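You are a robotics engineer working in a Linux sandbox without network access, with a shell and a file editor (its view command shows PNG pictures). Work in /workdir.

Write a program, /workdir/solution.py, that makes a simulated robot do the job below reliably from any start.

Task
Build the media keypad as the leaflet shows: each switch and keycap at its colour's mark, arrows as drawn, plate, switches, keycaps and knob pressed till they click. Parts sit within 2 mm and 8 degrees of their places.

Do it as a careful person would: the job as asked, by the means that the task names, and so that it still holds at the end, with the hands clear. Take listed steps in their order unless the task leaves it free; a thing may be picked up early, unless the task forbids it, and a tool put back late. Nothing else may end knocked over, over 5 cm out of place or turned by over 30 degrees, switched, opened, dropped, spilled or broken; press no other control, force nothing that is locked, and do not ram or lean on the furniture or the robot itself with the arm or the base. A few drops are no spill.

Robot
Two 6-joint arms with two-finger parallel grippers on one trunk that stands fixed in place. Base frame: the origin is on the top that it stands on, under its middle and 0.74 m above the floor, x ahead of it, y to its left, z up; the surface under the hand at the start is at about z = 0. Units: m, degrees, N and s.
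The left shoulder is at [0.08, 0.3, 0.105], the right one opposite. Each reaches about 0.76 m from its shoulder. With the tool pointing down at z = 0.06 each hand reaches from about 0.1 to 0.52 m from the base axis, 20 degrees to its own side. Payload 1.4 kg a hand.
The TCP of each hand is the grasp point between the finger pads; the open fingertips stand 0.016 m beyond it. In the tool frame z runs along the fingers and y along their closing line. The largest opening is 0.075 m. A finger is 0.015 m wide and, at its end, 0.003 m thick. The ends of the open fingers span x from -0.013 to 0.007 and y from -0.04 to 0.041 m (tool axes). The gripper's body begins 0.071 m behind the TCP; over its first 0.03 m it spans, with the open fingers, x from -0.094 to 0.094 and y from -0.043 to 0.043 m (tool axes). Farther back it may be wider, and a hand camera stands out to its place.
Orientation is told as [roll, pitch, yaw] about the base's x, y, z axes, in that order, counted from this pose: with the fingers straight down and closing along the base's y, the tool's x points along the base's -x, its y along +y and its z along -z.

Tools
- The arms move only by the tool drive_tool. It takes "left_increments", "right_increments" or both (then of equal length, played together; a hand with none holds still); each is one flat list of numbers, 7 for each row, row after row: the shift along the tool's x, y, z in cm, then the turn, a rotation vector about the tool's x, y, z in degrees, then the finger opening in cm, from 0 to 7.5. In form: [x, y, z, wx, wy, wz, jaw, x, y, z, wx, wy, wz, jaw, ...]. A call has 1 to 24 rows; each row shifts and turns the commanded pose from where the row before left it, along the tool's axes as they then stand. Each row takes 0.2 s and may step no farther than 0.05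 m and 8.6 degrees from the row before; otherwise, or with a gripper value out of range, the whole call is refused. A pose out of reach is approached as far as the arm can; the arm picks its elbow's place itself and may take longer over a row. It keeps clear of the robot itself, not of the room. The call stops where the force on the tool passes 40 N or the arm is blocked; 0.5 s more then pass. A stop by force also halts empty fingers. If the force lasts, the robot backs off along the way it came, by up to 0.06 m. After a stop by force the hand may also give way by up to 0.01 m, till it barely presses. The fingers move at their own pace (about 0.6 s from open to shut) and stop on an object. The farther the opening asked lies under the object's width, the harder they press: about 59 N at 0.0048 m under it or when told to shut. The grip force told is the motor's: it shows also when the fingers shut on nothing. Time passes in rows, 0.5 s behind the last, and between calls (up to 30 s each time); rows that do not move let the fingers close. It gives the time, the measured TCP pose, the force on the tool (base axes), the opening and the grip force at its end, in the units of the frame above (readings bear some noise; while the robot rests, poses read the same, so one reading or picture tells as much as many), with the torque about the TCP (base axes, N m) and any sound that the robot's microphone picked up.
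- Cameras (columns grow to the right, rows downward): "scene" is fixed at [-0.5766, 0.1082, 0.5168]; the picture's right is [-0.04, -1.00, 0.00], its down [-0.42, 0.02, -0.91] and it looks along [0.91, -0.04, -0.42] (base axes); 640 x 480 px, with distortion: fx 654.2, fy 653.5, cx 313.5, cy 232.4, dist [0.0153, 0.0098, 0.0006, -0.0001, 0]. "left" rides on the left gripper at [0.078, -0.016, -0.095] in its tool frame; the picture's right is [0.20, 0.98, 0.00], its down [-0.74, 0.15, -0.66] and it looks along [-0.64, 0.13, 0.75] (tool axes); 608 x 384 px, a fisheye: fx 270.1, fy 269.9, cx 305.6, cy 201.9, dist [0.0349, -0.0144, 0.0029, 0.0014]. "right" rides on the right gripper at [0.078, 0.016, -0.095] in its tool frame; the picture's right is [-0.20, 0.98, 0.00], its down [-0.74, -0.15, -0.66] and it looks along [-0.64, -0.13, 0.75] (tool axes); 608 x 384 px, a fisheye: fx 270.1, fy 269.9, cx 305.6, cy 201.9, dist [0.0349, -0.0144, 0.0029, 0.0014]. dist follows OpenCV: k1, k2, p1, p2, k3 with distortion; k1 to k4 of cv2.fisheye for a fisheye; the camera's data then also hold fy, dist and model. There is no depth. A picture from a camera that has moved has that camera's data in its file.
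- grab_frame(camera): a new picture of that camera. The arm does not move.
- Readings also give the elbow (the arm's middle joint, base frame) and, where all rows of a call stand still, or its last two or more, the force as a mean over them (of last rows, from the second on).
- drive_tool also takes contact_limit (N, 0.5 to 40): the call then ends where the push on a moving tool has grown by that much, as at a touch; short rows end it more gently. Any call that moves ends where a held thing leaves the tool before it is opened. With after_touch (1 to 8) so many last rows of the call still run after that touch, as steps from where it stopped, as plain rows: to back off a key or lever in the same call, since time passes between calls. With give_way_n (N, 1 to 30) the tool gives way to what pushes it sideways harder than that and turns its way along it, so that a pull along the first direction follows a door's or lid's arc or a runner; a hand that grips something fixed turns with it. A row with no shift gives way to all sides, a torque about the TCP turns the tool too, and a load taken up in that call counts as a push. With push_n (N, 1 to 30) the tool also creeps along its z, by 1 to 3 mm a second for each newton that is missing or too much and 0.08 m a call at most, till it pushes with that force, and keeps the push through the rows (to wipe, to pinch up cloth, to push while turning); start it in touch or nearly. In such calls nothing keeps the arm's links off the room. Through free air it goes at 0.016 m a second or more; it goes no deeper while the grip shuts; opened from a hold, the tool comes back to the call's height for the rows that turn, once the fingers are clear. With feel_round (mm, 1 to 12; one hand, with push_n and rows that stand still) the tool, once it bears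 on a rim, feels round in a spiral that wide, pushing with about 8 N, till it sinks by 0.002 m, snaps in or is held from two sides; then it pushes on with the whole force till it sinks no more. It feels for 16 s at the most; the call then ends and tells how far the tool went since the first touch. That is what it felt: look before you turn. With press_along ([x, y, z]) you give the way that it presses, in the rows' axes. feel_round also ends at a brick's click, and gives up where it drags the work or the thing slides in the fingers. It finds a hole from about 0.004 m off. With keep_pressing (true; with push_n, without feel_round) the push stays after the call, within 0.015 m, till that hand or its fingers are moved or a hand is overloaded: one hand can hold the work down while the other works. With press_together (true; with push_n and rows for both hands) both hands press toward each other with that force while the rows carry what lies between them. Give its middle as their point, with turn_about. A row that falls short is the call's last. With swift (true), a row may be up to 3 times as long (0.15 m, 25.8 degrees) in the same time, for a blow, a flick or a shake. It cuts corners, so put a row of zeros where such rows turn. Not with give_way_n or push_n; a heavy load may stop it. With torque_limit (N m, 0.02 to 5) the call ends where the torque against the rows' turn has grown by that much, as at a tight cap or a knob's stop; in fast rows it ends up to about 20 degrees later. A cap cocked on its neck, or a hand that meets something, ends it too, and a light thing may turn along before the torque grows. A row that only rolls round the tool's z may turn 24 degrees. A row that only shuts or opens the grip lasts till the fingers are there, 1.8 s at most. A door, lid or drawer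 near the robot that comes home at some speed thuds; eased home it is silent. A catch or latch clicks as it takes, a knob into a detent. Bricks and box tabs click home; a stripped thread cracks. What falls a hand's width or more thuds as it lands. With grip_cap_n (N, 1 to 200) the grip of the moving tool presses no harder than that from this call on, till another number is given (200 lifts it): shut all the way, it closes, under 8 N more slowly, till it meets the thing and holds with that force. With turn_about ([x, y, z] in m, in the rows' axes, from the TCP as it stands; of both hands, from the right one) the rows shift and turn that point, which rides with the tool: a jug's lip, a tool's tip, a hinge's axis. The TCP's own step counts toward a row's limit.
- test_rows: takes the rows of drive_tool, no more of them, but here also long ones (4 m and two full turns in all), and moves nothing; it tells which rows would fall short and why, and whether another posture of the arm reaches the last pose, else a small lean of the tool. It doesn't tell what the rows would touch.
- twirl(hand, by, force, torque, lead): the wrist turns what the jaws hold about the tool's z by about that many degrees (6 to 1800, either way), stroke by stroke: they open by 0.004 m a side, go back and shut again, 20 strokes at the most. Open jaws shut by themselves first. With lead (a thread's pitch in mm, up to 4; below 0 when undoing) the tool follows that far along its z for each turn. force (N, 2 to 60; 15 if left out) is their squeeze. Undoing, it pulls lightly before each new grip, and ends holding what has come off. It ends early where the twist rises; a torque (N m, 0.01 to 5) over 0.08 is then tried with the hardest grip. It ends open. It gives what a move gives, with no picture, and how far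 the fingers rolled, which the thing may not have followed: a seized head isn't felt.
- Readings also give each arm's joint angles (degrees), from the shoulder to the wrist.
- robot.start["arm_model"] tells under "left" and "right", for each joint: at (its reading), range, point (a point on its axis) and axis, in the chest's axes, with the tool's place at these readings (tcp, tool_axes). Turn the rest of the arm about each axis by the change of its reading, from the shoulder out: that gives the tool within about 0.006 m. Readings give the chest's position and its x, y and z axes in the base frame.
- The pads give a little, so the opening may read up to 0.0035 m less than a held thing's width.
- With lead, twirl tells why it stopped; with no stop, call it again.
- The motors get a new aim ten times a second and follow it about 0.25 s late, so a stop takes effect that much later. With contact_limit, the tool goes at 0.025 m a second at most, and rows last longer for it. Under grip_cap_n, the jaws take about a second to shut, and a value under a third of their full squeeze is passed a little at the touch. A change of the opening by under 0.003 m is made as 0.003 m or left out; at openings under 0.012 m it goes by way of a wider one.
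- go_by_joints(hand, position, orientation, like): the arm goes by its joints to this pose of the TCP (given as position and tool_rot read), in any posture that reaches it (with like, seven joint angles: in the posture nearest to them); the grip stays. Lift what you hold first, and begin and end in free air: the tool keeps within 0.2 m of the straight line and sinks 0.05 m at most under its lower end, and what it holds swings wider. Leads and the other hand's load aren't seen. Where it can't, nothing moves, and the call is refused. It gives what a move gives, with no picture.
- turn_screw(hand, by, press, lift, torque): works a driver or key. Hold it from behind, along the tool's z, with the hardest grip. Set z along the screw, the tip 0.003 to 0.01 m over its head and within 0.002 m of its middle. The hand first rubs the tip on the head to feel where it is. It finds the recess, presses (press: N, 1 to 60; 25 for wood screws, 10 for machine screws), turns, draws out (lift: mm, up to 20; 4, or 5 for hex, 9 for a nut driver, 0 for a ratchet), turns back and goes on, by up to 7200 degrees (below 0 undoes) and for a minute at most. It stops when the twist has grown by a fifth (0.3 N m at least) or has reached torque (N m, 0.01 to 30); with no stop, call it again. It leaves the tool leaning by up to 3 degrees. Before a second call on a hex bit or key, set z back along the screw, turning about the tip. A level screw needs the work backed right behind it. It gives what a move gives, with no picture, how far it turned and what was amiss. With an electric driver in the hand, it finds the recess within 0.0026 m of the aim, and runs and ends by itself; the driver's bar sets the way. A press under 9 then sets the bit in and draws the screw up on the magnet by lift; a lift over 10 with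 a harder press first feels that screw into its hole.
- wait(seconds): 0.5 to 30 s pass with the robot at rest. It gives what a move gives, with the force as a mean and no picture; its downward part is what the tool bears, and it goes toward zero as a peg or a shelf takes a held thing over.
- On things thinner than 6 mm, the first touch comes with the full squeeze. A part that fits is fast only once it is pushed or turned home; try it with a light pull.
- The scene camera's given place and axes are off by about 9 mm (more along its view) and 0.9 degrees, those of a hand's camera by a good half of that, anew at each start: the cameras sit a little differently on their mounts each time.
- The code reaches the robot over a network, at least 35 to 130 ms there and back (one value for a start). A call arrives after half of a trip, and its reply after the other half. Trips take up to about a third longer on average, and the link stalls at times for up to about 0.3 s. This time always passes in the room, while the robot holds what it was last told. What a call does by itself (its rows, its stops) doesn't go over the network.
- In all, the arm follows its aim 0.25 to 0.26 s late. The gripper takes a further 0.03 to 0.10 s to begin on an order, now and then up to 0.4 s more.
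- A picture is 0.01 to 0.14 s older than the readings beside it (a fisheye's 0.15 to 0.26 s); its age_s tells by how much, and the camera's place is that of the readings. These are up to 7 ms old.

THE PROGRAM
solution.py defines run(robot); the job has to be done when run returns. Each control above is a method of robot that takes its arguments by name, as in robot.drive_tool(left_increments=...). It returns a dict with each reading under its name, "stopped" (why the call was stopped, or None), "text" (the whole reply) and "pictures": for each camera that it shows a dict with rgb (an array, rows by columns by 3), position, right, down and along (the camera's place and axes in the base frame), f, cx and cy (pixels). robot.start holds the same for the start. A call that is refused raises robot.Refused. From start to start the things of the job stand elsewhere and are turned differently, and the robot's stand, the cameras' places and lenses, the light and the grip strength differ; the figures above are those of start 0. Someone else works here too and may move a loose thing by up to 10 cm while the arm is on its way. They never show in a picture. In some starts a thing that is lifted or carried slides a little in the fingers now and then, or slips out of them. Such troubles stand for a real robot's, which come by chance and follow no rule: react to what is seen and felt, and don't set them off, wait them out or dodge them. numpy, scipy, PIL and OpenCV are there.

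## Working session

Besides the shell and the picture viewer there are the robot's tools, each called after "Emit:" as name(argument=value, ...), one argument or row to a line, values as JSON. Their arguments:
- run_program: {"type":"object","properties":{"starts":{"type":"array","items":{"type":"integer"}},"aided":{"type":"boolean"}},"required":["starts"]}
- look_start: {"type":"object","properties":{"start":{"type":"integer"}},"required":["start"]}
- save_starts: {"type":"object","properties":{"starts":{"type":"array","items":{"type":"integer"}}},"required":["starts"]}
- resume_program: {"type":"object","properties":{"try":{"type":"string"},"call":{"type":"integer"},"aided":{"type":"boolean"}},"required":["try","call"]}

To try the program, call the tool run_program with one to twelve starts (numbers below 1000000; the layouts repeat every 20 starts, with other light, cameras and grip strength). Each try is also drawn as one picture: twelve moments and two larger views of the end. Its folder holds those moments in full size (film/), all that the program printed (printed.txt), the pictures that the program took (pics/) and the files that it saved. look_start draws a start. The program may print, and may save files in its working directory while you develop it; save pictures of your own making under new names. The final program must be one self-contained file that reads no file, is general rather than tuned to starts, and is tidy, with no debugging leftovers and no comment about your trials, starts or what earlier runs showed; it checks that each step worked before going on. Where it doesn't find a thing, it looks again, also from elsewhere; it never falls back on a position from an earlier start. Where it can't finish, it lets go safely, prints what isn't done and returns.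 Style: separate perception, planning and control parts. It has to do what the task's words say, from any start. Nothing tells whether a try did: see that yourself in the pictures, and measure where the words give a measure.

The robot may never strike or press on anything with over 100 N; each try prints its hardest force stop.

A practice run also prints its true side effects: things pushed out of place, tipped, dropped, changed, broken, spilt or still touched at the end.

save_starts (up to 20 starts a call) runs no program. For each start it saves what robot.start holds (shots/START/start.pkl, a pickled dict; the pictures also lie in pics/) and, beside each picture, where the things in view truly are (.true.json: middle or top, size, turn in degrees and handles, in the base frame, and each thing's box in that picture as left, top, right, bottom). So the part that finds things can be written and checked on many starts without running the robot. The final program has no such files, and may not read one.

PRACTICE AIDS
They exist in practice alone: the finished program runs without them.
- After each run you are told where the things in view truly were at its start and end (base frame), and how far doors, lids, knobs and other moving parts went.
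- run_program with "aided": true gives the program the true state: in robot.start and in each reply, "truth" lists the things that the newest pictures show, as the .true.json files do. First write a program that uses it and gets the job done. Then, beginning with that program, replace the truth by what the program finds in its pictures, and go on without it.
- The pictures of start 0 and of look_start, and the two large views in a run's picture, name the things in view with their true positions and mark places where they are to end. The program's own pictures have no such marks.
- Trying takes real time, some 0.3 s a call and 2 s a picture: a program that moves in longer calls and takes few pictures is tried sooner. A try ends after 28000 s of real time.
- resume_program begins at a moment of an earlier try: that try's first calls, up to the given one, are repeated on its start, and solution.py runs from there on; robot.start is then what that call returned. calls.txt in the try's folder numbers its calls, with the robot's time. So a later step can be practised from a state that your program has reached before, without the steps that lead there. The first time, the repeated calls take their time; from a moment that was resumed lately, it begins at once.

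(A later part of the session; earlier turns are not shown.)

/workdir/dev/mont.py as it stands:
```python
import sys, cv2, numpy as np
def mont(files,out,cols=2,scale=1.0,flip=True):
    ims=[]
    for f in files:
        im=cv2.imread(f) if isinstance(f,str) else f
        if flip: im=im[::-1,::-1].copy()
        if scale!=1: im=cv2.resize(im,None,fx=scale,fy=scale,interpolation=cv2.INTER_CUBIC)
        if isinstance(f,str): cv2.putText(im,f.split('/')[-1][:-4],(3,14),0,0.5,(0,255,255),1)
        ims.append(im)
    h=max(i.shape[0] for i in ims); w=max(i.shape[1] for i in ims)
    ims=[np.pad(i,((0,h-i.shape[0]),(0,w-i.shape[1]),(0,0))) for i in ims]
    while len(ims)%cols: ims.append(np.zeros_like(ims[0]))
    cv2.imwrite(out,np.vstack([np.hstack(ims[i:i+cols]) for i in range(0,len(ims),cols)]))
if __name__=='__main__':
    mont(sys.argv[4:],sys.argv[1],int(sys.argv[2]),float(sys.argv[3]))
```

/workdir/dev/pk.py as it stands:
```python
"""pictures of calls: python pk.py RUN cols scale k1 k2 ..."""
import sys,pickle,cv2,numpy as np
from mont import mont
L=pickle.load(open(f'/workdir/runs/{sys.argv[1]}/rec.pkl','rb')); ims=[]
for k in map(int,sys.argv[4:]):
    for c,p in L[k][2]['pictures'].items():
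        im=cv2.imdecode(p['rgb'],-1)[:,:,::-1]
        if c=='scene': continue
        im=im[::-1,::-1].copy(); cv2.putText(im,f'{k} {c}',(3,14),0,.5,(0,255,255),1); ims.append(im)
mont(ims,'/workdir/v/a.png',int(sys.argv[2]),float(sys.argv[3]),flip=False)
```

```bash
cd /workdir; cat src/f_plan.py src/h_control.py
```

```text
# ======================================================================================
# Planning
# ======================================================================================

HOVER = 40.0
TOO_COSTLY = 150.0


def rise(tools):
    """The way up for a tool that keeps its pads in their planes."""
    closing = tools[..., :3, 1]
    return unit(Z - closing * closing[..., 2:])


def raised(tools, height):
    tools = tools.copy()
    tools[..., :3, 3] += height * rise(tools)
    return tools


def widened(image, radius):
    size = 2 * round(radius / Ground.CELL) + 1
    return cv2.dilate(image, cv2.getStructuringElement(cv2.MORPH_ELLIPSE, (size, size)))


class Room:
    """What a plan has to keep clear of: the table, the known parts, clutter and the leaflet."""

    CLUTTER = 18

    def __init__(self, ground, leaflet, parts):
        self.ground, self.leaflet = ground, leaflet
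        self.tops = np.zeros(ground.SHAPE, np.float32)
        solids = [apply(part.pose, solid.vertices) for part in parts for solid in part.solids]
        for points in sorted(solids, key=lambda points: points[:, 2].max()):
            cv2.fillConvexPoly(self.tops, cv2.convexHull(np.int32(ground.cells(points)[::-1]).T), points[:, 2].max())
        heights = np.maximum(self.tops, self.CLUTTER * np.float32(ground.labels == Ground.CLUTTER))
        self.near, self.wide = widened(heights, 4), widened(heights, 12)

    def crowding(self, points, moving):
        """Cost of each set of points. A hand on its way needs more room than one that is placed."""
        cells, heights = self.ground.cells(points), points[..., 2]

        def sunk(tops):
            return (tops[cells] - heights).max(-1)

        intrusion = self.leaflet.intrusion(points).max(-1)
        cost = 0.5 * (intrusion + 25).clip(0) + 60 * ramp(intrusion, -3, 15) + 100 * ramp(sunk(self.tops), 0, 2)
        if moving:
            return cost + (sunk(self.wide) + 22).clip(0)
        return cost + 5 * ramp(sunk(self.near), 0, 4) + 1.5 * ramp(sunk(self.wide), 0, 8)

    def is_clear(self, places, part, margin):
        """Whether a part would have the table to itself at each of these places."""
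        heights = self.wide if margin > 4 else self.near
        return heights[self.ground.cells(apply(places, part.contour()))].max(1, initial=0) == 0

    def cost(self, arm, joints, opening, moving=False, load=np.zeros((0, 3))):
        """Cost of each posture, from the joints' limits, the robot itself and the room."""
        margin = arm.chain.margin(joints)
        costs = np.where(margin > 1, (10 - margin).clip(0) ** 2 / 20, np.inf)
        able = margin > 1
        centres, radii = hand_balls(opening, arm.chain.sign)
        clearance = arm.chain.clearance(joints[able], np.vstack([centres, load]), np.r_[radii, np.zeros(len(load))])
        points = apply(arm.tools_at(joints[able]), np.vstack([hand_probes(opening), load]))
        stretched = (75 - joints[able, 2]).clip(0) / 14
        costs[able] += (15 - clearance).clip(0) ** 2 / 15 + self.crowding(points, moving) + (not moving) * stretched ** 2
        return costs


@dataclass
class Leg:
    """One carry: the arm, the tool's pose on the part, and where the part goes."""

    arm: Hand
    grasp: np.ndarray
    width: float
    place: np.ndarray
    seat: np.ndarray    # the part's pose in the keypad; none where it is only set down on the way

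    def has_slid(self, part):
        """Whether the held part sits so differently by now that the carry has to be planned anew."""
        return max(gap(inverse(self.grasp), part.frame)) > 5.5


class Planner:
    """Chooses routes, points of view and grasps, and shuns those that have failed."""

    def __init__(self, arms, sight):
        self.arms, self.sight = arms, sight
        self.failures = []
        self.random = np.random.default_rng(1)

    def room(self, without=None):
        sight = self.sight
        return Room(sight.ground, sight.leaflet, [part for part in sight.known() if part is not without and not part.holder])

    def _load(self, arm):
        held = self.sight.held_by(arm)
        return apply(held.frame, held.contour()) if held else np.zeros((0, 3))

    def crowding(self, arm):
        """How much too near to things the hand is for setting out."""
        return self.room().crowding(apply(arm.pose, np.vstack([hand_probes(arm.opening), self._load(arm)])), True)

    def shun(self, arm, tool):
        self.failures.append((arm, tool))

    def _shunning(self, arm, tools):
        costs = np.zeros(len(tools))
        for failed, tool in self.failures:
            alike = (tools[:, :3, :3] * tool[:3, :3]).sum((1, 2)) > 1 + 2 * np.cos(20 * DEG)
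            costs += 7 * (failed is arm) * alike * (np.linalg.norm(tools[:, :3, 3] - tool[:3, 3], axis=1) < 25)
        return costs

    def route(self, arm, goal):
        """Joint angles on the way to a goal: the straight way, bent as far as needed but never swung outward."""
        room, load = self.room(), self._load(arm)
        low, high = arm.chain.LOW + 1.5, arm.chain.HIGH - 1.5
        low[0] = min(arm.joints[0], goal[0]) - 2
        shares = np.linspace(0, 1, 17)[1:, None]
        straight = arm.joints + shares * (goal - arm.joints)
        bows = np.c_[np.sin(np.pi * shares).clip(0) ** 0.7, np.sin(2 * np.pi * shares)]
        usual = np.array([[10, 10, 12, 10, 10, 20], [5, 5, 6, 5, 5, 10]])
        best = np.zeros((2, 6))
        for scale in (1, 1, 1, 0.5, 0.5, 0.25, 0.25):
            bends = best + scale * usual * self.random.standard_normal((50, 2, 6))
            bends[:2] = best, 0.7 * best
            paths = np.clip(straight + bows @ bends, low, high)
            costs = room.cost(arm, paths.reshape(-1, 6), arm.opening, True, load).reshape(len(paths), -1).clip(0, 500)
            totals = costs.sum(1) + 4 * ((bends / usual) ** 2).sum((1, 2))
            best, path, worst = bends[totals.argmin()], paths[totals.argmin()], costs[totals.argmin()]
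            if worst.max() < worst[[0, -1]].max() + 3 and worst.sum() < 40:
                break
        note('route', arm.side, goal, 'worst', worst.max(), 'ends', worst[[0, -1]], 'bend', best[0])
        return path

    def _viewing(self, room, arm, tools, points):
        """Cost of looking at some points from each tool pose."""
        costs = room.cost(arm, arm.joints_for(tools), arm.opening, True, self._load(arm))
        return costs + 15 * (1 - self.sight.visible(arm, tools, points)) + (tilt(-tools) / 20) ** 2

    def best_view(self, arm, tools, points):
        """The tool pose among these that is easiest to reach and shows the most of some points."""
        return tools[self._viewing(self.room(), arm, np.array(tools), points).argmin()]

    def lead(self, part, visited):
        """The most promising point at which to look for a part, given those looked at already, or None."""
        sight = self.sight
        blobs = [blob for blob in sight.sightings if blob.tone == part.design.tone
                 and (blob.area > 1200) == part.large and not sight.leaflet.hides(blob.eye, blob.ray)]
        points = np.array([blob.at(10) for blob in blobs]).reshape(-1, 3)
        near = 70 if part.large else 25
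        backing = (np.linalg.norm(points[:, None] - points, axis=-1) < near).sum(1).clip(0, 4)
        leads = [(blob.distance / 200 + abs(np.log(blob.area / (7000 if part.large else 300))) - count / 2, point)
                 for blob, point, count in zip(blobs, points, backing)]
        if part.last_seen is not None:
            around = ring(85, 10, *part.last_seen[:2], 5)
            leads += [(1.5, np.r_[part.last_seen[:2], 10]), *((4, point) for point in around[sight.outside(around) < 30])]
        leads = [(cost + sight.outside(point) / 100 + 3 * sum(np.linalg.norm(point - before) < near for before in visited), point)
                 for cost, point in leads if sight.leaflet.intrusion(point) < 0]
        cost, point = min(leads, key=lambda lead: lead[0], default=(np.inf, None))
        return point if cost < 6.5 else None

    def viewpoint(self, point, large, active):
        """An arm and a tool pose from which a part at a point would show well, or None."""
        distance, radius = (235, 85) if large else (170, 25)
        around = np.vstack([point, *(ring(size, point[2], *point[:2], 8) for size in (radius / 2, radius))])
        axes = np.array([turn(Z, yaw) @ pose(rotation=POINTING_DOWN) @ turn(Y, pitch) @ turn(X, lean)
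                         for yaw in range(0, 360, 30) for pitch in (-20, 0, 20, 40) for lean in (-25, 0, 25)])
        gazes = unit(np.array([(-0.34, 0, 0.94), (-0.5, 0, 0.87), (-0.35, 0.45, 0.82), (-0.35, -0.45, 0.82)]))
        slant = np.arccos(-gazes @ axes[:, 2, :3].T).ravel() / DEG
        room, options = self.room(), []
        for arm, other in zip(self.arms, self.arms[::-1]):
            tools = np.vstack([pose(point) @ axes @ pose(-arm.seat[:3, 3] - distance * gaze) for gaze in gazes])
            costs = self._viewing(room, arm, tools, around) + self._shunning(arm, tools) + ((slant - 20) / 15) ** 2
            costs += 2 * (arm is not active) + 25 * bool(self.sight.held_by(other))
            options.append((costs.min(), arm, tools[costs.argmin()]))
        cost, arm, tool = min(options, key=lambda option: option[0])
        note('viewpoint', point, arm.side, cost)
        return (arm, tool) if cost < TOO_COSTLY / 3 else None

    def _holding(self, room, places, grasps, widths, spare, upright):
        """Cost of holding a part at each place, for each arm and each grasp."""
        tools = np.array(places)[:, None] @ grasps
        lean = tilt(-tools)
        able = lean < 55
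        costs = np.full((len(places), len(self.arms), len(grasps)), np.inf)
        for index, arm in enumerate(self.arms):
            there, above = (room.cost(arm, arm.joints_for(raised(tools[able], height)), max(widths) + spare)
                            for height in (0, HOVER))
            costs[:, index][able] = (np.maximum(there, above) + self._shunning(arm, tools[able])
                                     + upright * (lean[able] / 15) ** 2)
        return costs.reshape(len(places), -1)

    def _stopovers(self, room, part, rests):
        """Poses on bare table at which a part may be set down."""
        spots = self.sight.bare_spots(room, 24, 60 if part.large else 25)
        places = np.array([shift(*spot) @ turn(Z, yaw) @ rest
                           for spot in spots for yaw in range(0, 360, 30) for rest in rests]).reshape(-1, 4, 4)
        return places[room.is_clear(places, part, 12)]

    def riddance(self, part):
        """The carry that sets a held part down as it is, or None."""
        room, arm, grasp = self.room(), part.holder, inverse(part.frame)
        lying = pose(rotation=part.pose[:3, :3])
        places = self._stopovers(room, part, [shift(z=-apply(lying, part.points)[:, 2].min()) @ lying])
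        costs = room.cost(arm, arm.joints_for(places @ grasp), arm.opening + 10) + self._shunning(arm, places @ grasp)
        return Leg(arm, grasp, arm.opening + 2, places[costs.argmin()], None) if (costs < TOO_COSTLY).any() else None

    def leg(self, part, keypad):
        """The first carry of the cheapest way to bring a part to its seat, or None."""
        design, room = part.design, self.room(without=part)
        grasps, widths = map(list, zip(*design.grasps()))
        if part.holder:
            grasps, widths = grasps + [inverse(part.frame)], widths + [widths[0]]
        grasps = np.array(grasps)
        if part.holder:
            start = np.full((len(self.arms), len(grasps)), np.inf)
            start[self.arms.index(part.holder), -1] = 0
        else:
            start = self._holding(room, [part.pose], grasps, widths, 14, 0.5)
        seats = [self.sight.seat(part) @ turn(Z, yaw) for yaw in design.turns]
        places = [keypad.pose @ seat for seat in seats]
        to_go = self._holding(room, places, grasps, widths, 8, 1.0)
        stopover = 12
        if (start.ravel() + to_go).min() > stopover:
            stops = self._stopovers(room, part, design.resting()[:None if tilt(part.pose) > 135 else 1])
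            if len(stops):
                there = self._holding(room, stops, grasps, widths, 14, 0.5)
                seated = to_go
                for _ in range(2):
                    onward = (there + to_go.min(0)).min(1, keepdims=True)
                    to_go = np.vstack([seated, there + stopover + onward])
                places, seats = places + list(stops), seats + [None] * len(stops)
        totals = start.ravel() + to_go
        place, choice = np.unravel_index(totals.argmin(), totals.shape)
        arm, grasp = divmod(choice, len(grasps))
        note('leg', part.name, self.arms[arm].side, 'cost', totals.min(), start.ravel()[choice], 'tilt', tilt(-grasps[grasp]), 'to', places[place][:3, 3], 'SEAT' if seats[place] is not None else 'STOPOVER')
        if totals.min() < TOO_COSTLY:
            return Leg(self.arms[arm], grasps[grasp], widths[grasp], places[place], seats[place])
        return None


# ======================================================================================
# Control
# ======================================================================================


class Arm(Hand):
    """Moves one arm. Goals are true poses; the aim is what the joints were last told."""

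    STIFFNESS = np.array([80, 80, 80, 10, 10, 10]) * 1000 * DEG ** 2
    STICTION = np.array([0.1, 0.15, 0.2, 0.03, 0.06, 0.05])
    PULSE_GAIN = np.array([0.5, 0.6, 0.6, 0.45, 0.45, 0.45])
    FINE = (1, 3, 4, 5)     # the shoulder and the wrist, which suffice for the last millimetres

    def __init__(self, robot, belief, side):
        super().__init__(belief, side, robot.start)
        self.robot = robot
        self._aim_at(self.joints)
        self.jaws = 75.0
        self.reply = robot.start
        self.clicks = 0
        self.adrift = True

    @property
    def force(self):
        return np.array(self.reply[self.side + "_contact_force"])

    @property
    def lag(self):
        """By how much friction holds each joint back; the shoulder's grows with its load."""
        reach = np.hypot(*(self.chain.tool(self.joints)[:2, 3] - self.chain.foot[:2]))
        return np.array([0.17, max(0.25, 0.0015 * reach), 0.42, 0.28, 0.24, 0.3])

    def _call(self, control, **arguments):
        """Tells whether the robot did all that it was asked to."""
        try:
            self._take(control(**arguments))
            if not self.reply["stopped"] and "out of reach" not in self.reply["text"]:
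                return True
        except self.robot.Refused:
            pass
        self._aim_at(self.joints)
        self.adrift = True
        return False

    def _take(self, reply):
        self.reply = reply
        self.read(reply)
        note_reply(self, reply)
        heard = " ".join(line for line in reply["text"].lower().splitlines() if line.startswith("heard"))
        self.clicks += heard.count("snap") + heard.count("click")

    def _row(self, tool):
        """The next row toward a pose. The robot takes rows to two decimals, so the rest is carried on."""
        step = inverse(self.command) @ tool
        row = np.r_[step[:3, 3] / 10, spin_vector(step[:3, :3]) / DEG, self.jaws / 10].round(2)
        self.command = self.command @ pose(row[:3] * 10, spin(row[3:6] * DEG))
        return row

    def _aim_at(self, joints):
        self.aim, self.command = joints, self.chain.tool(joints)

    def drive(self, aims, step=40.0):
        """Leads the aim through sets of joint angles, with a row or more for each. Tells whether all rows ran."""
        rows = []
        for aim in np.clip(aims, self.chain.LOW, self.chain.HIGH):
            way = self.chain.tool(np.linspace(self.aim, aim, 21))
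            distance, angle = np.max([gap(*pair) for pair in zip(way, way[1:])], axis=0) * 20
            count = int(max(distance / step, angle / 7.5)) + 1
            rows += [self._row(tool) for tool in self.chain.tool(np.linspace(self.aim, aim, count + 1)[1:])]
            self.aim = aim
        for first in range(0, len(rows), 24):
            increments = {self.side + "_increments": np.ravel(rows[first:first + 24]).tolist()}
            if not self._call(self.robot.drive_tool, **increments):
                return False
        return True

    def run(self, path):
        """Leads the joints through a path of readings, each aim ahead by what friction holds back."""
        lead, lag, here, aims = self.aim - self.joints, self.lag, self.joints, []
        for joints in path:
            way = joints - here
            lead = lead + np.clip(np.abs(way) / 0.3, 0, 1) * (lag * np.sign(way) - lead)
            aims.append(joints + lead)
            here = joints
        return self.drive(aims)

    def line(self, goal):
        """Moves straight to a true pose."""
        start = self.pose
        twist, (distance, angle) = twist_between(start, goal), gap(start, goal)
        shares = np.linspace(0, 1, int(max(distance / 8, angle / 2.5)) + 2)[1:]
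        return self.run([self.joints_near(moved(start, twist * share), np.zeros(3)) for share in shares])

    def trim(self, goal, point, tolerances):
        """Brings a point of the tool to its place at a goal by short pulses, which move a stuck joint by little."""
        resting = (self.aim + self.joints) / 2
        for _ in range(8):
            miss = self.joints_near(goal, point, self.FINE) - self.joints
            off = np.abs(miss) > tolerances
            if not off.any():
                break
            pulse = np.sign(miss) * (self.lag + self.STICTION) + miss.clip(-0.6, 0.6) * (1 / self.PULSE_GAIN - 1)
            resting = np.where(off, self.joints + miss, resting)
            if not self.drive([resting + off * pulse, resting, resting]):
                return False
        return True

    def sink(self, goal, point):
        """Lowers a point of the tool to its height at a goal by the shoulder alone, so that the wrist stays as it is."""
        way = self.joints_near(goal, point, self.FINE)[1] - self.joints[1]
        aims = np.tile(self.aim, (2, 1))
        aims[:, 1] = self.joints[1] + self.lag[1] + np.array([-0.1, way])
        return self.drive(aims, step=2.5)

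    def push(self, point, force):
        """Presses with a point of the tool. Each joint is aimed ahead by what its share of the force bends it."""
        bend = self.chain.slopes(self.joints, point)[:3].T @ force / self.STIFFNESS
        return self.drive([self.joints + bend + self.lag * np.tanh(bend)] * 2, step=12)

    def relax(self):
        self.drive([self.joints], step=20)

    def align_aim(self, joints):
        """Tells the motors a pose outright, so that the aim is known again."""
        tool = self.chain.tool(np.clip(joints, self.chain.LOW, self.chain.HIGH))
        angles = Rotation.from_matrix(tool[:3, :3] @ POINTING_DOWN).as_euler("xyz", degrees=True).round()
        position = tool[:3, 3].round()
        aim = self.chain.joints(tool_pose(position, angles))
        if self.chain.margin(aim) > 0 and self._call(self.robot.go_by_joints, hand=self.side,
                                                     position=(position / 1000).tolist(), orientation=angles.tolist()):
            self._aim_at(aim)
            self.adrift = False

    def set_jaws(self, opening):
        self.jaws = float(np.clip(opening, 0, 75))
        self.drive([self.aim])

    def picture(self):
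        self.drive([self.aim])
        reply = self.robot.grab_frame(camera=self.side)
        note_picture(self, reply)
        self.view = View(reply["pictures"][self.side])
        return self.view
```

```bash
cd /workdir; cat src/i_job.py
```

```text
# ======================================================================================
# The job
# ======================================================================================

SURVEY = np.array([(0, 0, 95, 84, 90, -75), (20, 20, 75, 76, 90, 0), (40, 0, 95, 84, 90, 100),
                   (70, 0, 95, 84, 90, -40), Chain.PARKED], float)
OFFSETS = np.vstack([np.zeros((2, 2)), ring(1, 0, sides=4)[:, :2], ring(1.8, 0, sides=6)[:, :2]])
TIP = np.array([TIP_X, 0, TIP_Z])


class Hitch(Exception):
    """A step did not work, so the job looks again and tries another way."""


class Impasse(Exception):
    """A part cannot be mounted."""


class Job:
    def __init__(self, robot):
        belief = Belief()
        self.arms = [Arm(robot, belief, side) for side in ("left", "right")]
        self.parts = [Part(belief, design) for design in designs()]
        self.keypad = self.parts[0]
        self.sight = Sight(belief, self.arms, self.parts, robot.start["pictures"]["scene"])
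        self.planner = Planner(self.arms, self.sight)
        self.active = self.arms[0]

    # ---- moving

    def check(self, arm, arrived):
        """Makes sure that a move was made and that what was held still is."""
        held = self.sight.held_by(arm)
        if not arrived:
            arm.set_jaws(arm.jaws)
        if held and arm.opening < 2:
            held.forget()
            raise Hitch(f"the {held.name} slipped out of the fingers")
        if not arrived:
            raise Hitch(f"the {arm.side} arm was stopped on its way")

    def line(self, arm, goal):
        self.check(arm, arm.line(goal))

    def go(self, arm, joints, jaws=None):
        crowding = self.planner.crowding(arm)
        if crowding > 4:
            arm.line(raised(arm.pose, min(crowding + 12, HOVER)))
        if arm.adrift:
            arm.align_aim(arm.joints)
        if jaws is not None and abs(jaws - arm.jaws) > 2:
            arm.set_jaws(jaws)
        self.check(arm, arm.run(self.planner.route(arm, joints)[1::2]))

    def park(self, arm):
        if np.abs(arm.joints - Chain.PARKED).max() > 5:
            self.go(arm, Chain.PARKED)

    def travel(self, arm, joints, jaws=None):
        """Takes one arm to a posture, with the other out of its way."""
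        if np.isnan(joints).any():
            raise Hitch("the place is out of reach")
        self.park(self.arms[1 - self.arms.index(arm)])
        self.active = arm
        self.go(arm, joints, jaws)

    # ---- looking

    def look(self, arm, wanted=()):
        view = arm.picture()
        self.follow_held(arm, view)
        self.sight.survey(arm, view, wanted)
        return view

    def look_round(self, jitter=0.0):
        """Surveys the table with each empty hand."""
        for arm in self.arms:
            for joints in [] if self.sight.held_by(arm) else SURVEY:
                with contextlib.suppress(Hitch):
                    self.travel(arm, joints + jitter * self.planner.random.uniform((0, -4, 0, -8, -10, -18), (10, 0, 4, 0, 10, 18)), 75)
                    view = arm.picture()
                    self.sight.fit_fingers(arm, view)
                    self.sight.survey(arm, view)
        self.sight.leaflet.locate()

    def find(self, part):
        """Follows up sightings till a part is recognised; where they run out, the hands look round again."""
        visited, rounds = [], 0
        while part.frame is None:
            point = self.planner.lead(part, visited)
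            if point is None or len(visited) > 8 * (rounds + 1):
                if rounds == 3:
                    raise Impasse(f"the {part.name} is not to be found")
                rounds += 1
                self.look_round(jitter=1)
                continue
            visited.append(point)
            arm, tool = self.planner.viewpoint(point, part.large, self.active) or (None, None)
            if arm:
                self.planner.shun(arm, tool)
                self.travel(arm, arm.joints_for(tool))
                self.look(arm)

    def expect(self, arm, part):
        """Looks at a part that the hand has come to, and makes sure that it is still where it was."""
        before = part.pose
        view = self.look(arm, [part])
        if part.frame is not None and not part.large:
            self.sight.confirm(arm, view, part)
        if part.frame is None or max(gap(before, part.pose)) > 15:
            raise Hitch(f"the {part.name} does not lie as it did")

    def follow_held(self, arm, view):
        """Measures how the held part sits; it may have slid or turned between the pads."""
        held = self.sight.held_by(arm)
        if held:
            for shifts, turns in (((0.15, 0.03, 0.15), (0.1, 0.4, 0.1)), ((2, 0.3, 3), (1.5, 7, 1.5)), ((3, 1, 3), (8, 8, 6))):
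                held.loosen(shifts, turns)
                if self.sight.follow(arm, view, held) is not False:
                    break

    # ---- taking and setting down

    def pick(self, leg, part):
        arm = leg.arm

        def over(height):
            return raised(part.pose @ leg.grasp, height)

        def approach(height):
            self.line(arm, over(height))
            before = part.pose
            if self.sight.follow(arm, arm.picture(), part) is False and height > 2:
                part.forget()
            if part.frame is None or gap(before, part.pose)[1] > 15:
                raise Hitch(f"the {part.name} does not lie as it did")

        self.travel(arm, arm.joints_for(over(HOVER)), leg.width + 14)
        self.expect(arm, part)
        approach(20 if part.large else apply(part.pose, part.points)[:, 2].max() - apply(over(0), TIP)[2] + 6)
        approach(1.5)
        self.check(arm, arm.trim(over(0), TIP, np.array([np.inf, 0.12, np.inf, 0.2, 0.3, 0.6])))
        arm.set_jaws(0)
        note('GRIP', part.name, arm.opening, twist_between(over(0), arm.pose)[:3])
        if not -4.5 < arm.opening - leg.width < 1.5:
            arm.set_jaws(leg.width + 14)
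            arm.line(raised(arm.pose, HOVER))
            part.forget()
            raise Hitch(f"the fingers did not close on the {part.name} as they should")
        part.grip(arm, leg.grasp)
        self.line(arm, raised(arm.pose, HOVER))
        self.look(arm)
        note_held(leg, part)

    def let_go(self, arm, part, width):
        arm.relax()
        arm.set_jaws(width + 8)
        part.pass_to(None, spread((0.7, 0.7, 1.5), 1.5))
        arm.line(raised(arm.pose, HOVER))

    def set_down(self, leg, part):
        """Sets the held part on the table, to take it anew from another side or with the other hand."""
        arm = leg.arm

        def over(height):
            return shift(z=height) @ leg.place @ inverse(part.frame)

        self.travel(arm, arm.joints_for(over(HOVER)))
        self.look(arm)
        if not self.planner.room().is_clear(leg.place[None], part, 4)[0]:
            raise Hitch("something lies where the part was to be set down")
        if not leg.has_slid(part):
            self.line(arm, over(5))
            self.check(arm, arm.sink(over(-4), part.frame[:3, 3]))
            self.let_go(arm, part, leg.width)
            part.loosen((2, 2, 1), (2, 2, 5))
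            self.look(arm, [part])

    # ---- mounting

    def sitting(self, leg, part):
        """A part's pose in the frame of its seat."""
        return inverse(self.keypad.pose @ leg.seat) @ part.pose

    def sight_in(self, arm, part):
        """Measures the held part and the keypad from close by."""
        view, keypad = arm.picture(), self.keypad
        self.follow_held(arm, view)
        if self.sight.follow(arm, view, keypad) is False and not part.large:
            keypad.loosen((4, 4, 0), (0, 0, 3))
            if not self.sight.follow(arm, view, keypad):
                raise Hitch("the keypad does not lie as it did")

    def insert(self, leg, part):
        """Lowers the held part into its seat, searching round the aim where it is caught on the rim."""
        arm, design, keypad = leg.arm, part.design, self.keypad

        def over(height, offset=(0, 0)):
            return keypad.pose @ leg.seat @ shift(*offset, height) @ inverse(part.frame)

        def approach(height, offset=(0, 0)):
            for _ in range(3):
                if leg.has_slid(part):
                    return False
                self.line(arm, over(height, offset))
                self.sight_in(arm, part)
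                if max(gap(shift(*offset, height), self.sitting(leg, part))) < 2.2 + height / 15:
                    break
            return not leg.has_slid(part)

        views = [over(HOVER, (0, y)) for y in ((-80, -55, 55, 80) if part.large else (0,))]
        self.travel(arm, arm.joints_for(self.planner.best_view(arm, views, apply(keypad.pose, keypad.contour()))))
        self.expect(arm, keypad)
        if not approach(design.rim + 16):
            return
        clicks, silent = arm.clicks, 0
        for count, offset in enumerate(OFFSETS * (1.3 if part.large else 0.7)):
            if not approach(design.rim + 4, offset):
                return
            tolerances = np.array([np.inf, np.inf, np.inf, 0.06, 0.08, 0.15 if part.large else 0.5])
            self.check(arm, arm.trim(over(design.rim, offset), part.frame[:3, 3], tolerances))
            self.check(arm, arm.sink(over(-2), part.frame[:3, 3]))
            entered = self.sitting(leg, part)[2, 3] < max(0.6 * design.rim, 2.5)
            note_try(self, leg, part, offset, entered)
            if entered or design.rim < 3 or count % 4 == 3:
                self.press(arm, part.frame[:3, 3], design.force)
                part.loosen((0.3, 0.05, 0.5), (0.2, 1, 0.2))
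            keypad.loosen((0.3, 0.3, 0), (0, 0, 0.15))
            silent += self.sitting(leg, part)[2, 3] < 0.42 * design.rim
            if arm.clicks > clicks or (silent and not design.force):
                return self.finish(leg, part)
            if silent == 2 and design.crown:
                return self.tamp(leg, part)
        raise Hitch(f"the {part.name} does not go in")

    def press(self, arm, point, limit):
        """Pushes down with a point of the tool, harder and harder till something clicks."""
        clicks = arm.clicks
        for force in np.arange(6, max(limit, 6) + 1, 3.7):
            pushed = arm.push(point, -force * Z)
            note('  press', force, arm.force, arm.clicks - clicks)
            if not pushed or arm.clicks > clicks or np.linalg.norm(arm.force) > 34:
                break
        arm.relax()
        if arm.clicks == clicks:
            self.check(arm, True)

    def tamp(self, leg, part):
        """Lets go of a part that stands in its seat but has not clicked, and presses it home with the fingertips."""
        arm, design = leg.arm, part.design
        self.let_go(arm, part, leg.width)
        self.expect(arm, part)
        if max(gap(np.eye(4), self.sitting(leg, part))) > 6:
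            raise Hitch(f"the {part.name} does not stand in its seat")

        def over(height, axes):
            return shift(*apply(part.pose, design.crown) + height * Z) @ axes @ shift(*-TIP)

        arm.set_jaws(0)
        poses = [over(20, turn(Z, yaw) @ pose(rotation=POINTING_DOWN) @ turn(Y, pitch))
                 for yaw in range(0, 360, 30) for pitch in (-15, 0, 15)]
        tool = self.planner.best_view(arm, poses, apply(part.pose, part.contour()))
        axes, clicks = pose(rotation=tool[:3, :3]), arm.clicks
        self.travel(arm, arm.joints_for(tool))
        self.line(arm, over(5, axes))
        self.sight.follow(arm, arm.picture(), self.keypad)
        self.check(arm, arm.trim(over(2, axes), TIP, np.array([np.inf, np.inf, np.inf, 0.15, 0.15, np.inf])))
        self.check(arm, arm.sink(over(-3, axes), TIP))
        self.press(arm, TIP, design.force + 4)
        arm.line(raised(arm.pose, HOVER))
        if arm.clicks == clicks:
            raise Hitch(f"the {part.name} does not click")
        self.sight.mount(part, leg.seat)

    def finish(self, leg, part):
        """Lets go of a part in its seat and looks how it sits. One that has not clicked is judged by that."""
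        arm, keypad = leg.arm, self.keypad
        self.let_go(arm, part, leg.width)
        keypad.loosen((0.5, 0.5, 0), (0, 0, 0.3))
        view = arm.picture()
        seen = self.sight.follow(arm, view, part)
        self.sight.follow(arm, view, keypad)
        note_seated(part, seen, twist_between(np.eye(4), self.sitting(leg, part)))
        if part.design.force:
            self.sight.mount(part, leg.seat)
        elif not seen:
            part.forget()

    def lies_on_pins(self, part):
        pins = np.c_[PINS, np.zeros(3)]
        misses = apply(inverse(self.keypad.pose @ self.sight.seat(part)) @ part.pose, pins) - pins
        return not part.holder and (np.abs(misses) < (3, 3, 5)).all()

    def advance(self, part):
        """Takes the next step toward mounting a part."""
        self.find(self.keypad)
        self.find(part)
        if not part.design.force and self.lies_on_pins(part):
            return self.sight.mount(part, self.sight.seat(part))
        leg = self.planner.leg(part, self.keypad) or (part.holder and self.planner.riddance(part))
        if not leg:
            if not part.holder:
                part.forget()
            raise Hitch(f"there is no way to bring the {part.name} to its place")
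        tool = (leg.place if part.holder else part.pose) @ leg.grasp
        try:
            (self.pick if not part.holder else self.set_down if leg.seat is None else self.insert)(leg, part)
        except Hitch:
            self.planner.shun(leg.arm, tool)
            raise

    def mount(self, part):
        for _ in range(30):
            try:
                self.advance(part)
            except Hitch as hitch:
                print(f"Trying again: {hitch}.")
                note('HITCH', hitch)
            if part in self.sight.mounted:
                return
        raise Impasse(f"the {part.name} could not be mounted")

    def build(self):
        for arm in self.arms:
            self.sight.fit_fingers(arm, arm.view)
            self.sight.survey(arm, arm.view)
            arm.align_aim(arm.joints + (0, -2, -2, 4, 0, 0))
            arm.align_aim(arm.joints + (0, -2, 0, 2, 0, 0))
        self.look_round()
        for part in self.parts[1:]:
            self.mount(part)

    def withdraw(self):
        """Sets down what a hand still holds and takes both hands clear."""
        for arm, _ in itertools.product(self.arms, range(3)):
            with contextlib.suppress(Hitch):
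                held = self.sight.held_by(arm)
                leg = held and self.planner.riddance(held)
                if leg:
                    self.set_down(leg, held)
                if not self.sight.held_by(arm):
                    self.park(arm)


def run(robot):
    job = JOB[0] = Job(robot)
    try:
        job.build()
    except Impasse as impasse:
        missing = [part.name for part in job.parts[1:] if part not in job.sight.mounted]
        print(f"Not finished, since {impasse}. Not mounted: {', '.join(missing)}.")
    else:
        print("The keypad is built.")
    job.withdraw()
```

```bash
cd /workdir; cat dev/n.sh; cat dev/hooks.py; ls runs | tail -15; grep -n "HITCH" runs/018_start48/notes.txt | head -40
```

```text
#!/bin/bash
# n.sh RUN k0 k1 [extra exclude pattern]
awk -v a=$2 -v b=$3 '{k=substr($1,2)+0} k>=a&&k<=b' /workdir/runs/$1/notes.txt | grep -v "${4:-fit \|route\|press\|guess\|arrow\|viewpoint}" | sed 's/  */ /g; s/key switch/sw/; s/keycap/cap/; s/circuit //; s/switch plate/plate/; s/keypad case/case/' | cut -c1-170
import pickle as _pk, time as _time
np.set_printoptions(suppress=True,linewidth=200,precision=2)
TRUTH={}
class Recorder:
    def __init__(s,robot):
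        s.robot=robot; s.start=robot.start; s.Refused=robot.Refused; s.log=[('start',{},s.strip(robot.start))]; s.now=0
        s.offline=getattr(robot,'offline',False) is True
        s.out=None if s.offline else open('notes.txt','w')
        TRUTH.update({t['name']:t for t in robot.start.get('truth') or []})
    def strip(s,d):
        d=dict(d)
        if d.get('pictures'): d['pictures']={c:{**p,'rgb':cv2.imencode('.png',p['rgb'])[1]} for c,p in d['pictures'].items()}
        return d
    def __getattr__(s,name):
        def call(**kw):
            try: d=getattr(s.robot,name)(**kw)
            except s.Refused as e:
                s.log.append((name,kw,{'refused':str(e)})); note('REFUSED',name,str(e)[:200]); raise
            s.log.append((name,kw,d if s.offline else s.strip(d))); s.now=d.get('time',s.now); return d
        return call
    def save(s):
        if not s.offline: _pk.dump(s.log,open('rec.pkl','wb')); s.out.close()
REC=[None]; QUIET=[0]
def note(*a):
    r=REC[0]
    if r and len(r.log)<=QUIET[0]: return
    print('[%d %.0f]'%(len(r.log)-1,r.now) if r else '',*[round(float(x),2) if isinstance(x,(float,np.floating)) else x for x in a],file=r.out if r else None,flush=True)
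SEEN=set()
def note_reply(arm,d):
    extra=[l for l in d['text'].split('\n') if l.strip() and not l.startswith(('time','left_','right_','chest','left joints','right joints','truth','No picture'))]
    extra=[l for l in extra if not('so far' in l and (l in SEEN or SEEN.add(l)))]
    if extra or d['stopped']: note('TEXT',d['stopped'],' | '.join(extra)[:400])
def note_picture(arm,d):
    TRUTH.update({t['name']:t for t in d.get('truth') or []})
def run(robot):
    import traceback
    REC[0]=r=Recorder(robot); t0=_time.process_time()
    try: main(r)
    except Exception:
        if r.offline: raise
        print(traceback.format_exc()[-1500:])
    finally: r.save(); print('cpu',round(_time.process_time()-t0),'calls',len(r.log))
FITS=[]
def note_fit(hand,view,part,fit,m):
    r=REC[0]
    if r and r.offline: FITS.append((len(r.log)-1,part.name,view,fit,m))
    note('   fit',part.name,'len %.0f sup %.2f like %.2f m %.1f'%(fit.length,fit.support,getattr(fit,'likeness',0),m))
JOB=[None]; GUESSES=[]
def tr(n):
    t=TRUTH.get(n); return t and '%s yaw %d tilt %d'%(np.round(np.array(t['centre'])*1000),t['yaw'],t.get('tilt',0))
def yaw_of(f): return np.degrees(np.arctan2(f[1,0],f[0,0]))
def note_found(part): note('FOUND',part.name,part.pose[:3,3].round(1),'yaw %.0f tilt %.0f'%(yaw_of(part.pose),tilt(part.pose)),'| true',tr(part.name))
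def note_guesses(look,blob,results):
    r=REC[0]
    if r and r.offline: GUESSES.append((len(r.log)-1,look,blob,results))
    note('   guess',blob and '%s %s a%.0f d%.0f'%(blob.tone,blob.at(8)[:2].round(),blob.area,blob.distance),*['%s %.2f s%.2f y%.0f t%.0f;'%(p.name.split()[-1],f,ft.support,yaw_of(look.camera@ft.pose),tilt(look.camera@ft.pose)) for f,p,ft in results[:4]])
def tw(t): return np.r_[t[:3],t[3:]/DEG].round(1)
def note_held(leg,part): note('HELD',part.name,leg.arm.opening,tw(twist_between(inverse(leg.grasp),part.frame)))
def note_try(job,leg,part,offset,entered): note('TRY',part.name,offset.round(1),entered,tw(twist_between(leg.seat,inverse(job.keypad.pose)@part.pose)),'F',leg.arm.force)
def note_seated(part,seen,miss): note('SEATED',part.name,seen,tw(miss),tr(part.name))
ARROWS=[]
def note_arrow(part,distance,facing,scores):
    ARROWS.append((part.name,distance,facing,scores)); note('   arrow',part.name,'d%.0f f%.2f'%(distance,facing),np.round(scores,2))
def note_leaflet(l,best): note('LEAFLET',l.frame is not None and (l.frame[:2,3].round(),round(yaw_of(l.frame)),'centre',apply(l.frame,(96,0,0))[:2].round()),best,'| true',tr('leaflet'))
016_start4
016_start7
017_start4
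018_start40
018_start41
018_start42
018_start43
018_start45
018_start46
018_start47
018_start48
018_start49
018_start51
018_start52
018_start53
45:[38 68] HITCH the circuit board does not lie as it did
171:[296 365] HITCH the red key switch does not lie as it did
296:[405 494] HITCH the yellow key switch slipped out of the fingers
```

```bash
cd /workdir; dev/n.sh 018_start48 100 430 "fit \|route\|guess\|arrow\|viewpoint"
```

```text
[100 145] GRIP plate 50.9 [-0.41 -0.5 -0.06]
[103 148] HELD plate 50.9 [ 0.1 -0.1 -0.4 0.1 -0.1 -0.3]
[103 148] leg plate left cost 9.69 0.0 tilt 29.88 to [ 338.9 -106.42 16.95] SEAT
[124 176] TRY plate [0. 0.] False [-1.4 4.8 7.8 1.4 0.2 -0. ] F [-2. 1.8 4.7]
[142 195] TRY plate [0. 0.] False [ 0.1 -1.3 7.6 0.1 0.1 0. ] F [-1.7 3.7 5.6]
[148 202] TRY plate [1.6 0. ] False [ 1.4 1.8 7.9 0.9 -0.2 0. ] F [-2.2 1. 4.7]
[156 212] TRY plate [0. 1.6] False [ 0.6 -1.2 7.8 -0.1 0.4 0.1] F [-2.2 4.4 3.1]
[157 213] press 6.0 [0.1 2.7 7.3] 0
[158 214] press 9.7 [ 0.6 -0.8 11.3] 0
[159 216] press 13.4 [ 0.3 0.8 14.6] 0
[160 217] press 17.1 [ 0.4 0.1 19.7] 0
[161 218] press 20.8 [-1.4 2.1 21.2] 0
[162 220] press 24.5 [ 0. -1.1 25.2] 0
[163 221] press 28.2 [ 0. -0.6 28.7] 0
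[164 222] TEXT stopped in row 3 (left hand): the arm was blocked; the commanded pose is now the measured one stops so far: 1 | stopped in row 3 (left hand): the arm was b
[164 222] press 31.9 [-0.7 -0.7 7.8] 0
[183 242] TRY plate [-1.6 0. ] False [-1.4 -1.1 7. -0.2 0.8 -0. ] F [-0.2 0.7 7.4]
[201 260] TRY plate [-0. -1.6] False [-1. -1.3 7.2 0.4 0.3 -0.2] F [-1.7 4.1 4.9]
[219 279] TRY plate [2.6 0. ] False [ 0.7 -0.5 6.9 0.5 0.4 -0.2] F [-3. 2.1 7.2]
[237 298] TRY plate [1.3 2.2] False [ 0.4 0.1 7.3 -0. 0.4 -0. ] F [ 0.2 -0.9 5.5]
[238 299] press 6.0 [-0.4 3.1 9.8] 0
[239 300] press 9.7 [ 0.4 -0.3 15.1] 0
[240 302] press 13.4 [ 2. -0.9 19.1] 0
[241 303] press 17.1 [-0.4 -0.2 20.7] 0
[242 304] press 20.8 [ 1. -0.8 26. ] 0
[243 306] press 24.5 [ 1.1 -2. 28.8] 0
[244 307] TEXT stopped in row 3 (left hand): the arm was blocked; the commanded pose is now the measured one stops so far: 2 | stopped in row 3 (left hand): the arm was b
[244 307] press 28.2 [0.4 0. 3.9] 0
[263 327] TRY plate [-1.3 2.2] False [-4.3 1.8 7.1 0.4 0.9 -0.3] F [ 0.6 -1. 8.4]
[281 345] TRY plate [-2.6 0. ] True [-3.5 -0.5 2.1 0.4 0.5 0.1] F [0.3 1.3 6. ]
[282 346] press 6.0 [ 0.7 -0.7 11.4] 0
[283 348] press 9.7 [-0.1 1.7 14.7] 0
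[284 349] TEXT None heard: snap
[284 349] press 13.4 [ 0.8 1. 18.6] 1
[290 355] SEATED plate True [-4.1 -0.1 1.6 -0.9 0.2 0. ] [ 337. -114. 19.] yaw 15 tilt 0
[290 355] leg red sw right cost 0.46 0.46 tilt 0.0 to [ 275.52 -125.53 14.74] SEAT
[296 365] FOUND yellow cap [ 243.4 -283.1 1. ] yaw 28 tilt 1 | true [ 239. -286. 6.] yaw 25 tilt 0
[296 365] FOUND green cap [ 239.3 -190.5 1.5] yaw 133 tilt 1 | true [ 238. -193. 6.] yaw 132 tilt 0
[296 365] FOUND red cap [ 153.5 -228.1 2.1] yaw 73 tilt 2 | true [ 151. -228. 6.] yaw 71 tilt 0
[296 365] HITCH the red sw does not lie as it did
[302 374] FOUND red sw [ 386.8 -411. 2.6] yaw 80 tilt 2 | true [ 379. -416. 14.] yaw -101 tilt 0
[302 374] FOUND green sw [ 447.5 -440.2 -1.2] yaw 40 tilt 2 | true [ 440. -447. 9.] yaw 127 tilt 0
[302 374] FOUND blue cap [ 373.4 -531.1 -1.3] yaw 84 tilt 1 | true [ 363. -537. 6.] yaw 83 tilt 0
[302 374] FOUND purple sw [ 392.1 -377.1 3.2] yaw -8 tilt 1 | true [ 385. -383. 14.] yaw -101 tilt 0
[302 374] leg red sw right cost 5.78 5.78 tilt 0.0 to [ 276.38 -126.61 14.61] SEAT
[320 396] GRIP red sw 13.3 [-0.43 0.55 -0.53]
[323 398] HELD red sw 13.3 [-1.7 0. 1.2 -0.9 -0.3 0.2]
[323 398] leg red sw right cost 0.0 0.0 tilt 0.92 to [ 276.39 -126.62 14.62] SEAT
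[338 417] TRY red sw [0. 0.] False [-0.4 -0.5 2.9 -1.6 1. 0.1] F [0.6 0.6 3.8]
[344 424] TRY red sw [0. 0.] True [-0. 0.2 -0.4 -1.4 1.1 0.4] F [-2. 0.3 1.6]
[345 425] press 6.0 [-1. -0.6 5.9] 0
[346 426] TEXT None heard: snap
[346 426] press 9.7 [-1.9 -0.8 9. ] 1
[352 431] SEATED red sw True [ 0.1 -0.1 -0. 0.2 -0.6 0.6] [ 276. -131. 23.] yaw 15 tilt 0
[355 436] FOUND yellow sw [ 307. -298.5 0.1] yaw 84 tilt 1 | true [ 302. -303. 9.] yaw -97 tilt 0
[355 436] FOUND purple cap [ 253.1 -412.3 0.4] yaw 63 tilt 2 | true [ 246. -416. 6.] yaw -28 tilt 0
[355 436] leg yellow sw right cost 0.67 0.0 tilt 0.0 to [ 298.82 -121.11 14.56] SEAT
[369 454] GRIP yellow sw 13.3 [ 0.32 0.09 -0.22]
[372 456] HELD yellow sw 13.3 [-0.5 -0.7 0.4 2.5 -1.2 -0.5]
[372 456] leg yellow sw right cost 0.71 0.0 tilt 2.81 to [ 298.83 -121.03 14.56] SEAT
[393 482] TRY yellow sw [0. 0.] False [-1.3 -0.2 3.8 -1.2 1.7 0. ] F [0.7 0.4 4.8]
[399 488] TRY yellow sw [0. 0.] False [-0.4 -0.2 3. -0.9 1. -0. ] F [-1.4 -2.6 1.8]
[404 493] TEXT stopped in row 3 (right hand): the held thing left the tool; the commanded pose is now the measured one heard: pop | stopped in row 3 (right hand): the hel
[405 494] HITCH the yellow sw slipped out of the fingers
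```

```bash
cd /workdir; dev/n.sh 018_start48 103 200 "route\|guess\|arrow\|viewpoint\|press" | head -70; cat dev/tr.py; cat dev/again.py
```

```text
[103 148] fit plate len 1044 sup 0.92 like 0.91 m 0.4
[103 148] fit plate len 1044 sup 0.93 like 0.91 m 0.0
[103 148] HELD plate 50.9 [ 0.1 -0.1 -0.4 0.1 -0.1 -0.3]
[103 148] leg plate left cost 9.69 0.0 tilt 29.88 to [ 338.9 -106.42 16.95] SEAT
[106 153] fit plate len 1049 sup 0.92 like 0.89 m 0.5
[106 153] fit case len 401 sup 0.92 like 0.98 m 8.8
[106 153] fit plate len 1049 sup 0.92 like 0.89 m 0.1
[106 153] fit volume knob len 108 sup 1.00 like 1.00 m 29.9
[109 158] fit plate len 1020 sup 0.96 like 0.95 m 1.4
[112 160] fit plate len 1061 sup 0.97 like 0.98 m 0.3
[115 163] fit plate len 1058 sup 0.97 like 0.98 m 0.5
[124 176] TRY plate [0. 0.] False [-1.4 4.8 7.8 1.4 0.2 -0. ] F [-2. 1.8 4.7]
[127 178] fit plate len 1046 sup 0.98 like 0.97 m 0.1
[130 180] fit plate len 1056 sup 0.96 like 0.98 m 0.2
[133 182] fit plate len 1052 sup 0.95 like 0.98 m 0.0
[142 195] TRY plate [0. 0.] False [ 0.1 -1.3 7.6 0.1 0.1 0. ] F [-1.7 3.7 5.6]
[145 197] fit plate len 1035 sup 0.96 like 0.99 m 0.3
[148 202] TRY plate [1.6 0. ] False [ 1.4 1.8 7.9 0.9 -0.2 0. ] F [-2.2 1. 4.7]
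[151 204] fit plate len 1039 sup 0.96 like 0.98 m 1.0
[156 212] TRY plate [0. 1.6] False [ 0.6 -1.2 7.8 -0.1 0.4 0.1] F [-2.2 4.4 3.1]
[164 222] TEXT stopped in row 3 (left hand): the arm was blocked; the commanded pose is now the measured one stops so far: 1 | stopped in row 3 (left hand): the arm was b
[168 225] fit plate len 1033 sup 0.97 like 0.98 m 1.9
[171 227] fit plate len 1039 sup 0.97 like 0.98 m 0.6
[174 229] fit plate len 1034 sup 0.97 like 0.99 m 0.1
[183 242] TRY plate [-1.6 0. ] False [-1.4 -1.1 7. -0.2 0.8 -0. ] F [-0.2 0.7 7.4]
[186 244] fit plate len 1062 sup 0.97 like 0.98 m 1.4
[189 246] fit plate len 1070 sup 0.95 like 0.98 m 0.0
[192 248] fit plate len 1057 sup 0.97 like 0.98 m 0.0
"""trace: python tr.py RUN k0 k1"""
import sys
from again import *
run,k0,k1=sys.argv[1],int(sys.argv[2]),int(sys.argv[3])
def patch(s): return s+'''
_nr=note_reply
def note_reply(arm,d):
    r=REC[0]; e=r.log[-1]; n=len(e[1].get(arm.side+'_increments',[]))//7
    note('      ',arm.side[0],n,'q',arm.joints,'lead',arm.aim-arm.joints,'p',apply(arm.pose,TIP).round(1),'F',arm.force,'w',arm.opening); _nr(arm,d)
'''
again(run,k1,quiet=k0,patch=patch)
"""replays a recorded run offline: again(run, upto, current=False, quiet=0) -> namespace"""
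import pickle,sys,os,cv2,numpy as np
class Stop(BaseException): pass
class Replay:
    offline=True
    class Refused(Exception): pass
    def __init__(s,run,upto=None):
        s.L=pickle.load(open(f'/workdir/runs/{run}/rec.pkl','rb')); s.k=0; s.upto=upto or len(s.L)-1; s.start=s.get(0)
    def get(s,k):
        d=dict(s.L[k][2])
        if d.get('pictures'): d['pictures']={c:{**p,'rgb':cv2.imdecode(p['rgb'],-1)} for c,p in d['pictures'].items()}
        return d
    def __getattr__(s,name):
        def call(**kw):
            s.k+=1
            if s.k>s.upto: raise Stop()
            if s.L[s.k][0]!=name: print('DIVERGED at',s.k,name,s.L[s.k][0]); raise Stop()
            if 'refused' in s.L[s.k][2]: raise s.Refused(s.L[s.k][2]['refused'])
            return s.get(s.k)
        return call
def again(run,upto=None,current=False,quiet=10**9,patch=None):
    N={'__name__':'x'}; src=open('/workdir/solution.py' if current else f'/workdir/runs/{run}/solution.py').read()
    if patch: src=patch(src)
    open('/tmp/again_src.py','w').write(src)
    exec(compile(src,'/tmp/again_src.py','exec'),N); exec(open('/workdir/dev/dbg.py').read(),N); N['QUIET'][0]=quiet
    try: N['run'](Replay(run,upto))
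    except Stop: pass
    return N
def sheet(N,picks,half=(150,100),s=2,cols=3,out='/workdir/v/a.png',dots=True):
    ims=[]
    for k,pat in picks:
        F=[f for f in N['FITS'] if f[0]==k]; mine=[f for f in F if pat in f[1]]
        if not mine: print('no fit',k,pat); continue
        v=mine[0][2]; u,w=v.project(N['apply'](mine[0][3].pose,[0,0,8])).astype(int).clip(0,(607,383))
        im=N['show'](v,[f[3] for f in (F if dots=='all' else mine)] if dots else [],s,(u-half[0],w-half[1],u+half[0],w+half[1])); cv2.putText(im,f'{k} {mine[0][1]} {mine[0][3].support:.2f}',(3,14),0,.5,(0,255,255),1); ims.append(im)
    N['tile'](ims,out,cols)
if __name__=='__main__':
    picks=eval(sys.argv[2]); N=again(sys.argv[1],max(k for k,_ in picks)); sheet(N,picks,**eval('dict(%s)'%(sys.argv[3] if len(sys.argv)>3 else '')))
```

```bash
cd /workdir/dev; export OMP_NUM_THREADS=1; python pk.py 018_start48 2 1 106 109 115 127; python tr.py 018_start48 112 126 | sed 's/  */ /g' | cut -c1-200
```

```text
Trying again: the circuit board does not lie as it did.
[112 160] fit switch plate len 1061 sup 0.97 like 0.98 m 0.3
[113 162] l 1 q [ 62.82 50.11 50.91 70.12 119.19 78.19] lead [-0.17 -0.98 -0.32 0.13 0.31 -0.19] p [ 336.8 -107.5 31. ] F [ 1.4 -2.4 -0.5] w 50.9
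[114 163] l 1 q [ 62.72 50.12 50.91 70.11 119.19 78.19] lead [-0.07 -0.99 -0.32 0.13 0.31 -0.19] p [ 336.8 -107.4 30.9] F [ 0.1 -0.6 -0.5] w 50.9
[115 163] fit switch plate len 1058 sup 0.97 like 0.98 m 0.5
[116 164] l 3 q [ 62.76 50.15 50.72 70.15 119.51 78.58] lead [-0.08 -0.53 0.03 -0.24 -0.09 -0.22] p [ 338. -107.8 31.8] F [ 0.5 0.7 -0.9] w 50.9
[117 165] l 3 q [ 62.78 50.11 50.79 70.09 119.22 78.22] lead [-0.1 -0.49 -0.04 -0.03 0.2 0.14] p [ 337.2 -107.9 31.6] F [ 0.7 -1.8 0.2] w 50.9
[118 167] l 3 q [ 62.68 50.12 50.78 70.06 119.29 78.4 ] lead [-0. -0.5 -0.03 -0.06 0.13 -0.04] p [ 337.5 -108.1 31.6] F [-0.4 -1.9 -0.1] w 50.9
[119 168] l 3 q [ 62.7 50.11 50.98 70.08 119.3 78.38] lead [-0.02 -0.49 -0.23 -0.08 0.11 -0.02] p [ 337.1 -107.2 30.7] F [-0.9 0.6 -0.8] w 50.9
[120 169] l 3 q [ 62.86 50.08 50.49 70.12 119.39 78.4 ] lead [-0.17 -0.46 0.26 -0.28 0.02 -0.04] p [ 338.2 -108.8 33.3] F [ 1.1 -5. -0.5] w 50.9
[121 170] l 3 q [ 62.68 50.1 50.5 70.49 119.3 78.29] lead [ 0. -0.48 0.25 -0.26 0.12 0.07] p [ 337.2 -107.4 32.9] F [-1.3 0.8 -0.7] w 50.9
[122 172] l 3 q [ 62.7 50.19 49.49 71.19 119.32 78.29] lead [-0.02 -0.57 1.26 -0.98 0.09 0.07] p [ 337.7 -108.2 36.8] F [-0.4 0.2 0.1] w 50.9
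[123 173] l 3 q [ 62.83 50.23 50.09 71.38 119.39 78.39] lead [-0.15 -0.6 0.66 -0.37 0.02 -0.03] p [ 336.2 -105.2 33.7] F [ 1.1 -0.5 -1.3] w 50.9
[124 176] l 12 q [ 62.68 50.67 50.52 71.34 119.31 78.3 ] lead [ 0.01 2.22 0.23 -0.34 0.1 0.06] p [ 335. -103.3 28. ] F [-2. 1.8 4.7] w 50.9
[124 176] TRY switch plate [0. 0.] False [-1.4 4.8 7.8 1.4 0.2 -0. ] F [-2. 1.8 4.7]
[125 177] l 1 q [ 62.6 50.23 51.08 70.67 119.31 78.28] lead [-0.04 -0.79 -0.02 -0.79 -0.12 -0.01] p [ 335.6 -104.2 29.2] F [-1.7 3.6 -1.2] w 50.9
[126 178] l 1 q [ 62.64 50.21 51.07 70.66 119.38 78.32] lead [-0.08 -0.76 -0.01 -0.78 -0.19 -0.05] p [ 335.8 -104.2 29.5] F [-0.3 -0.7 -0.9] w 50.9
cpu 13 calls 127
```

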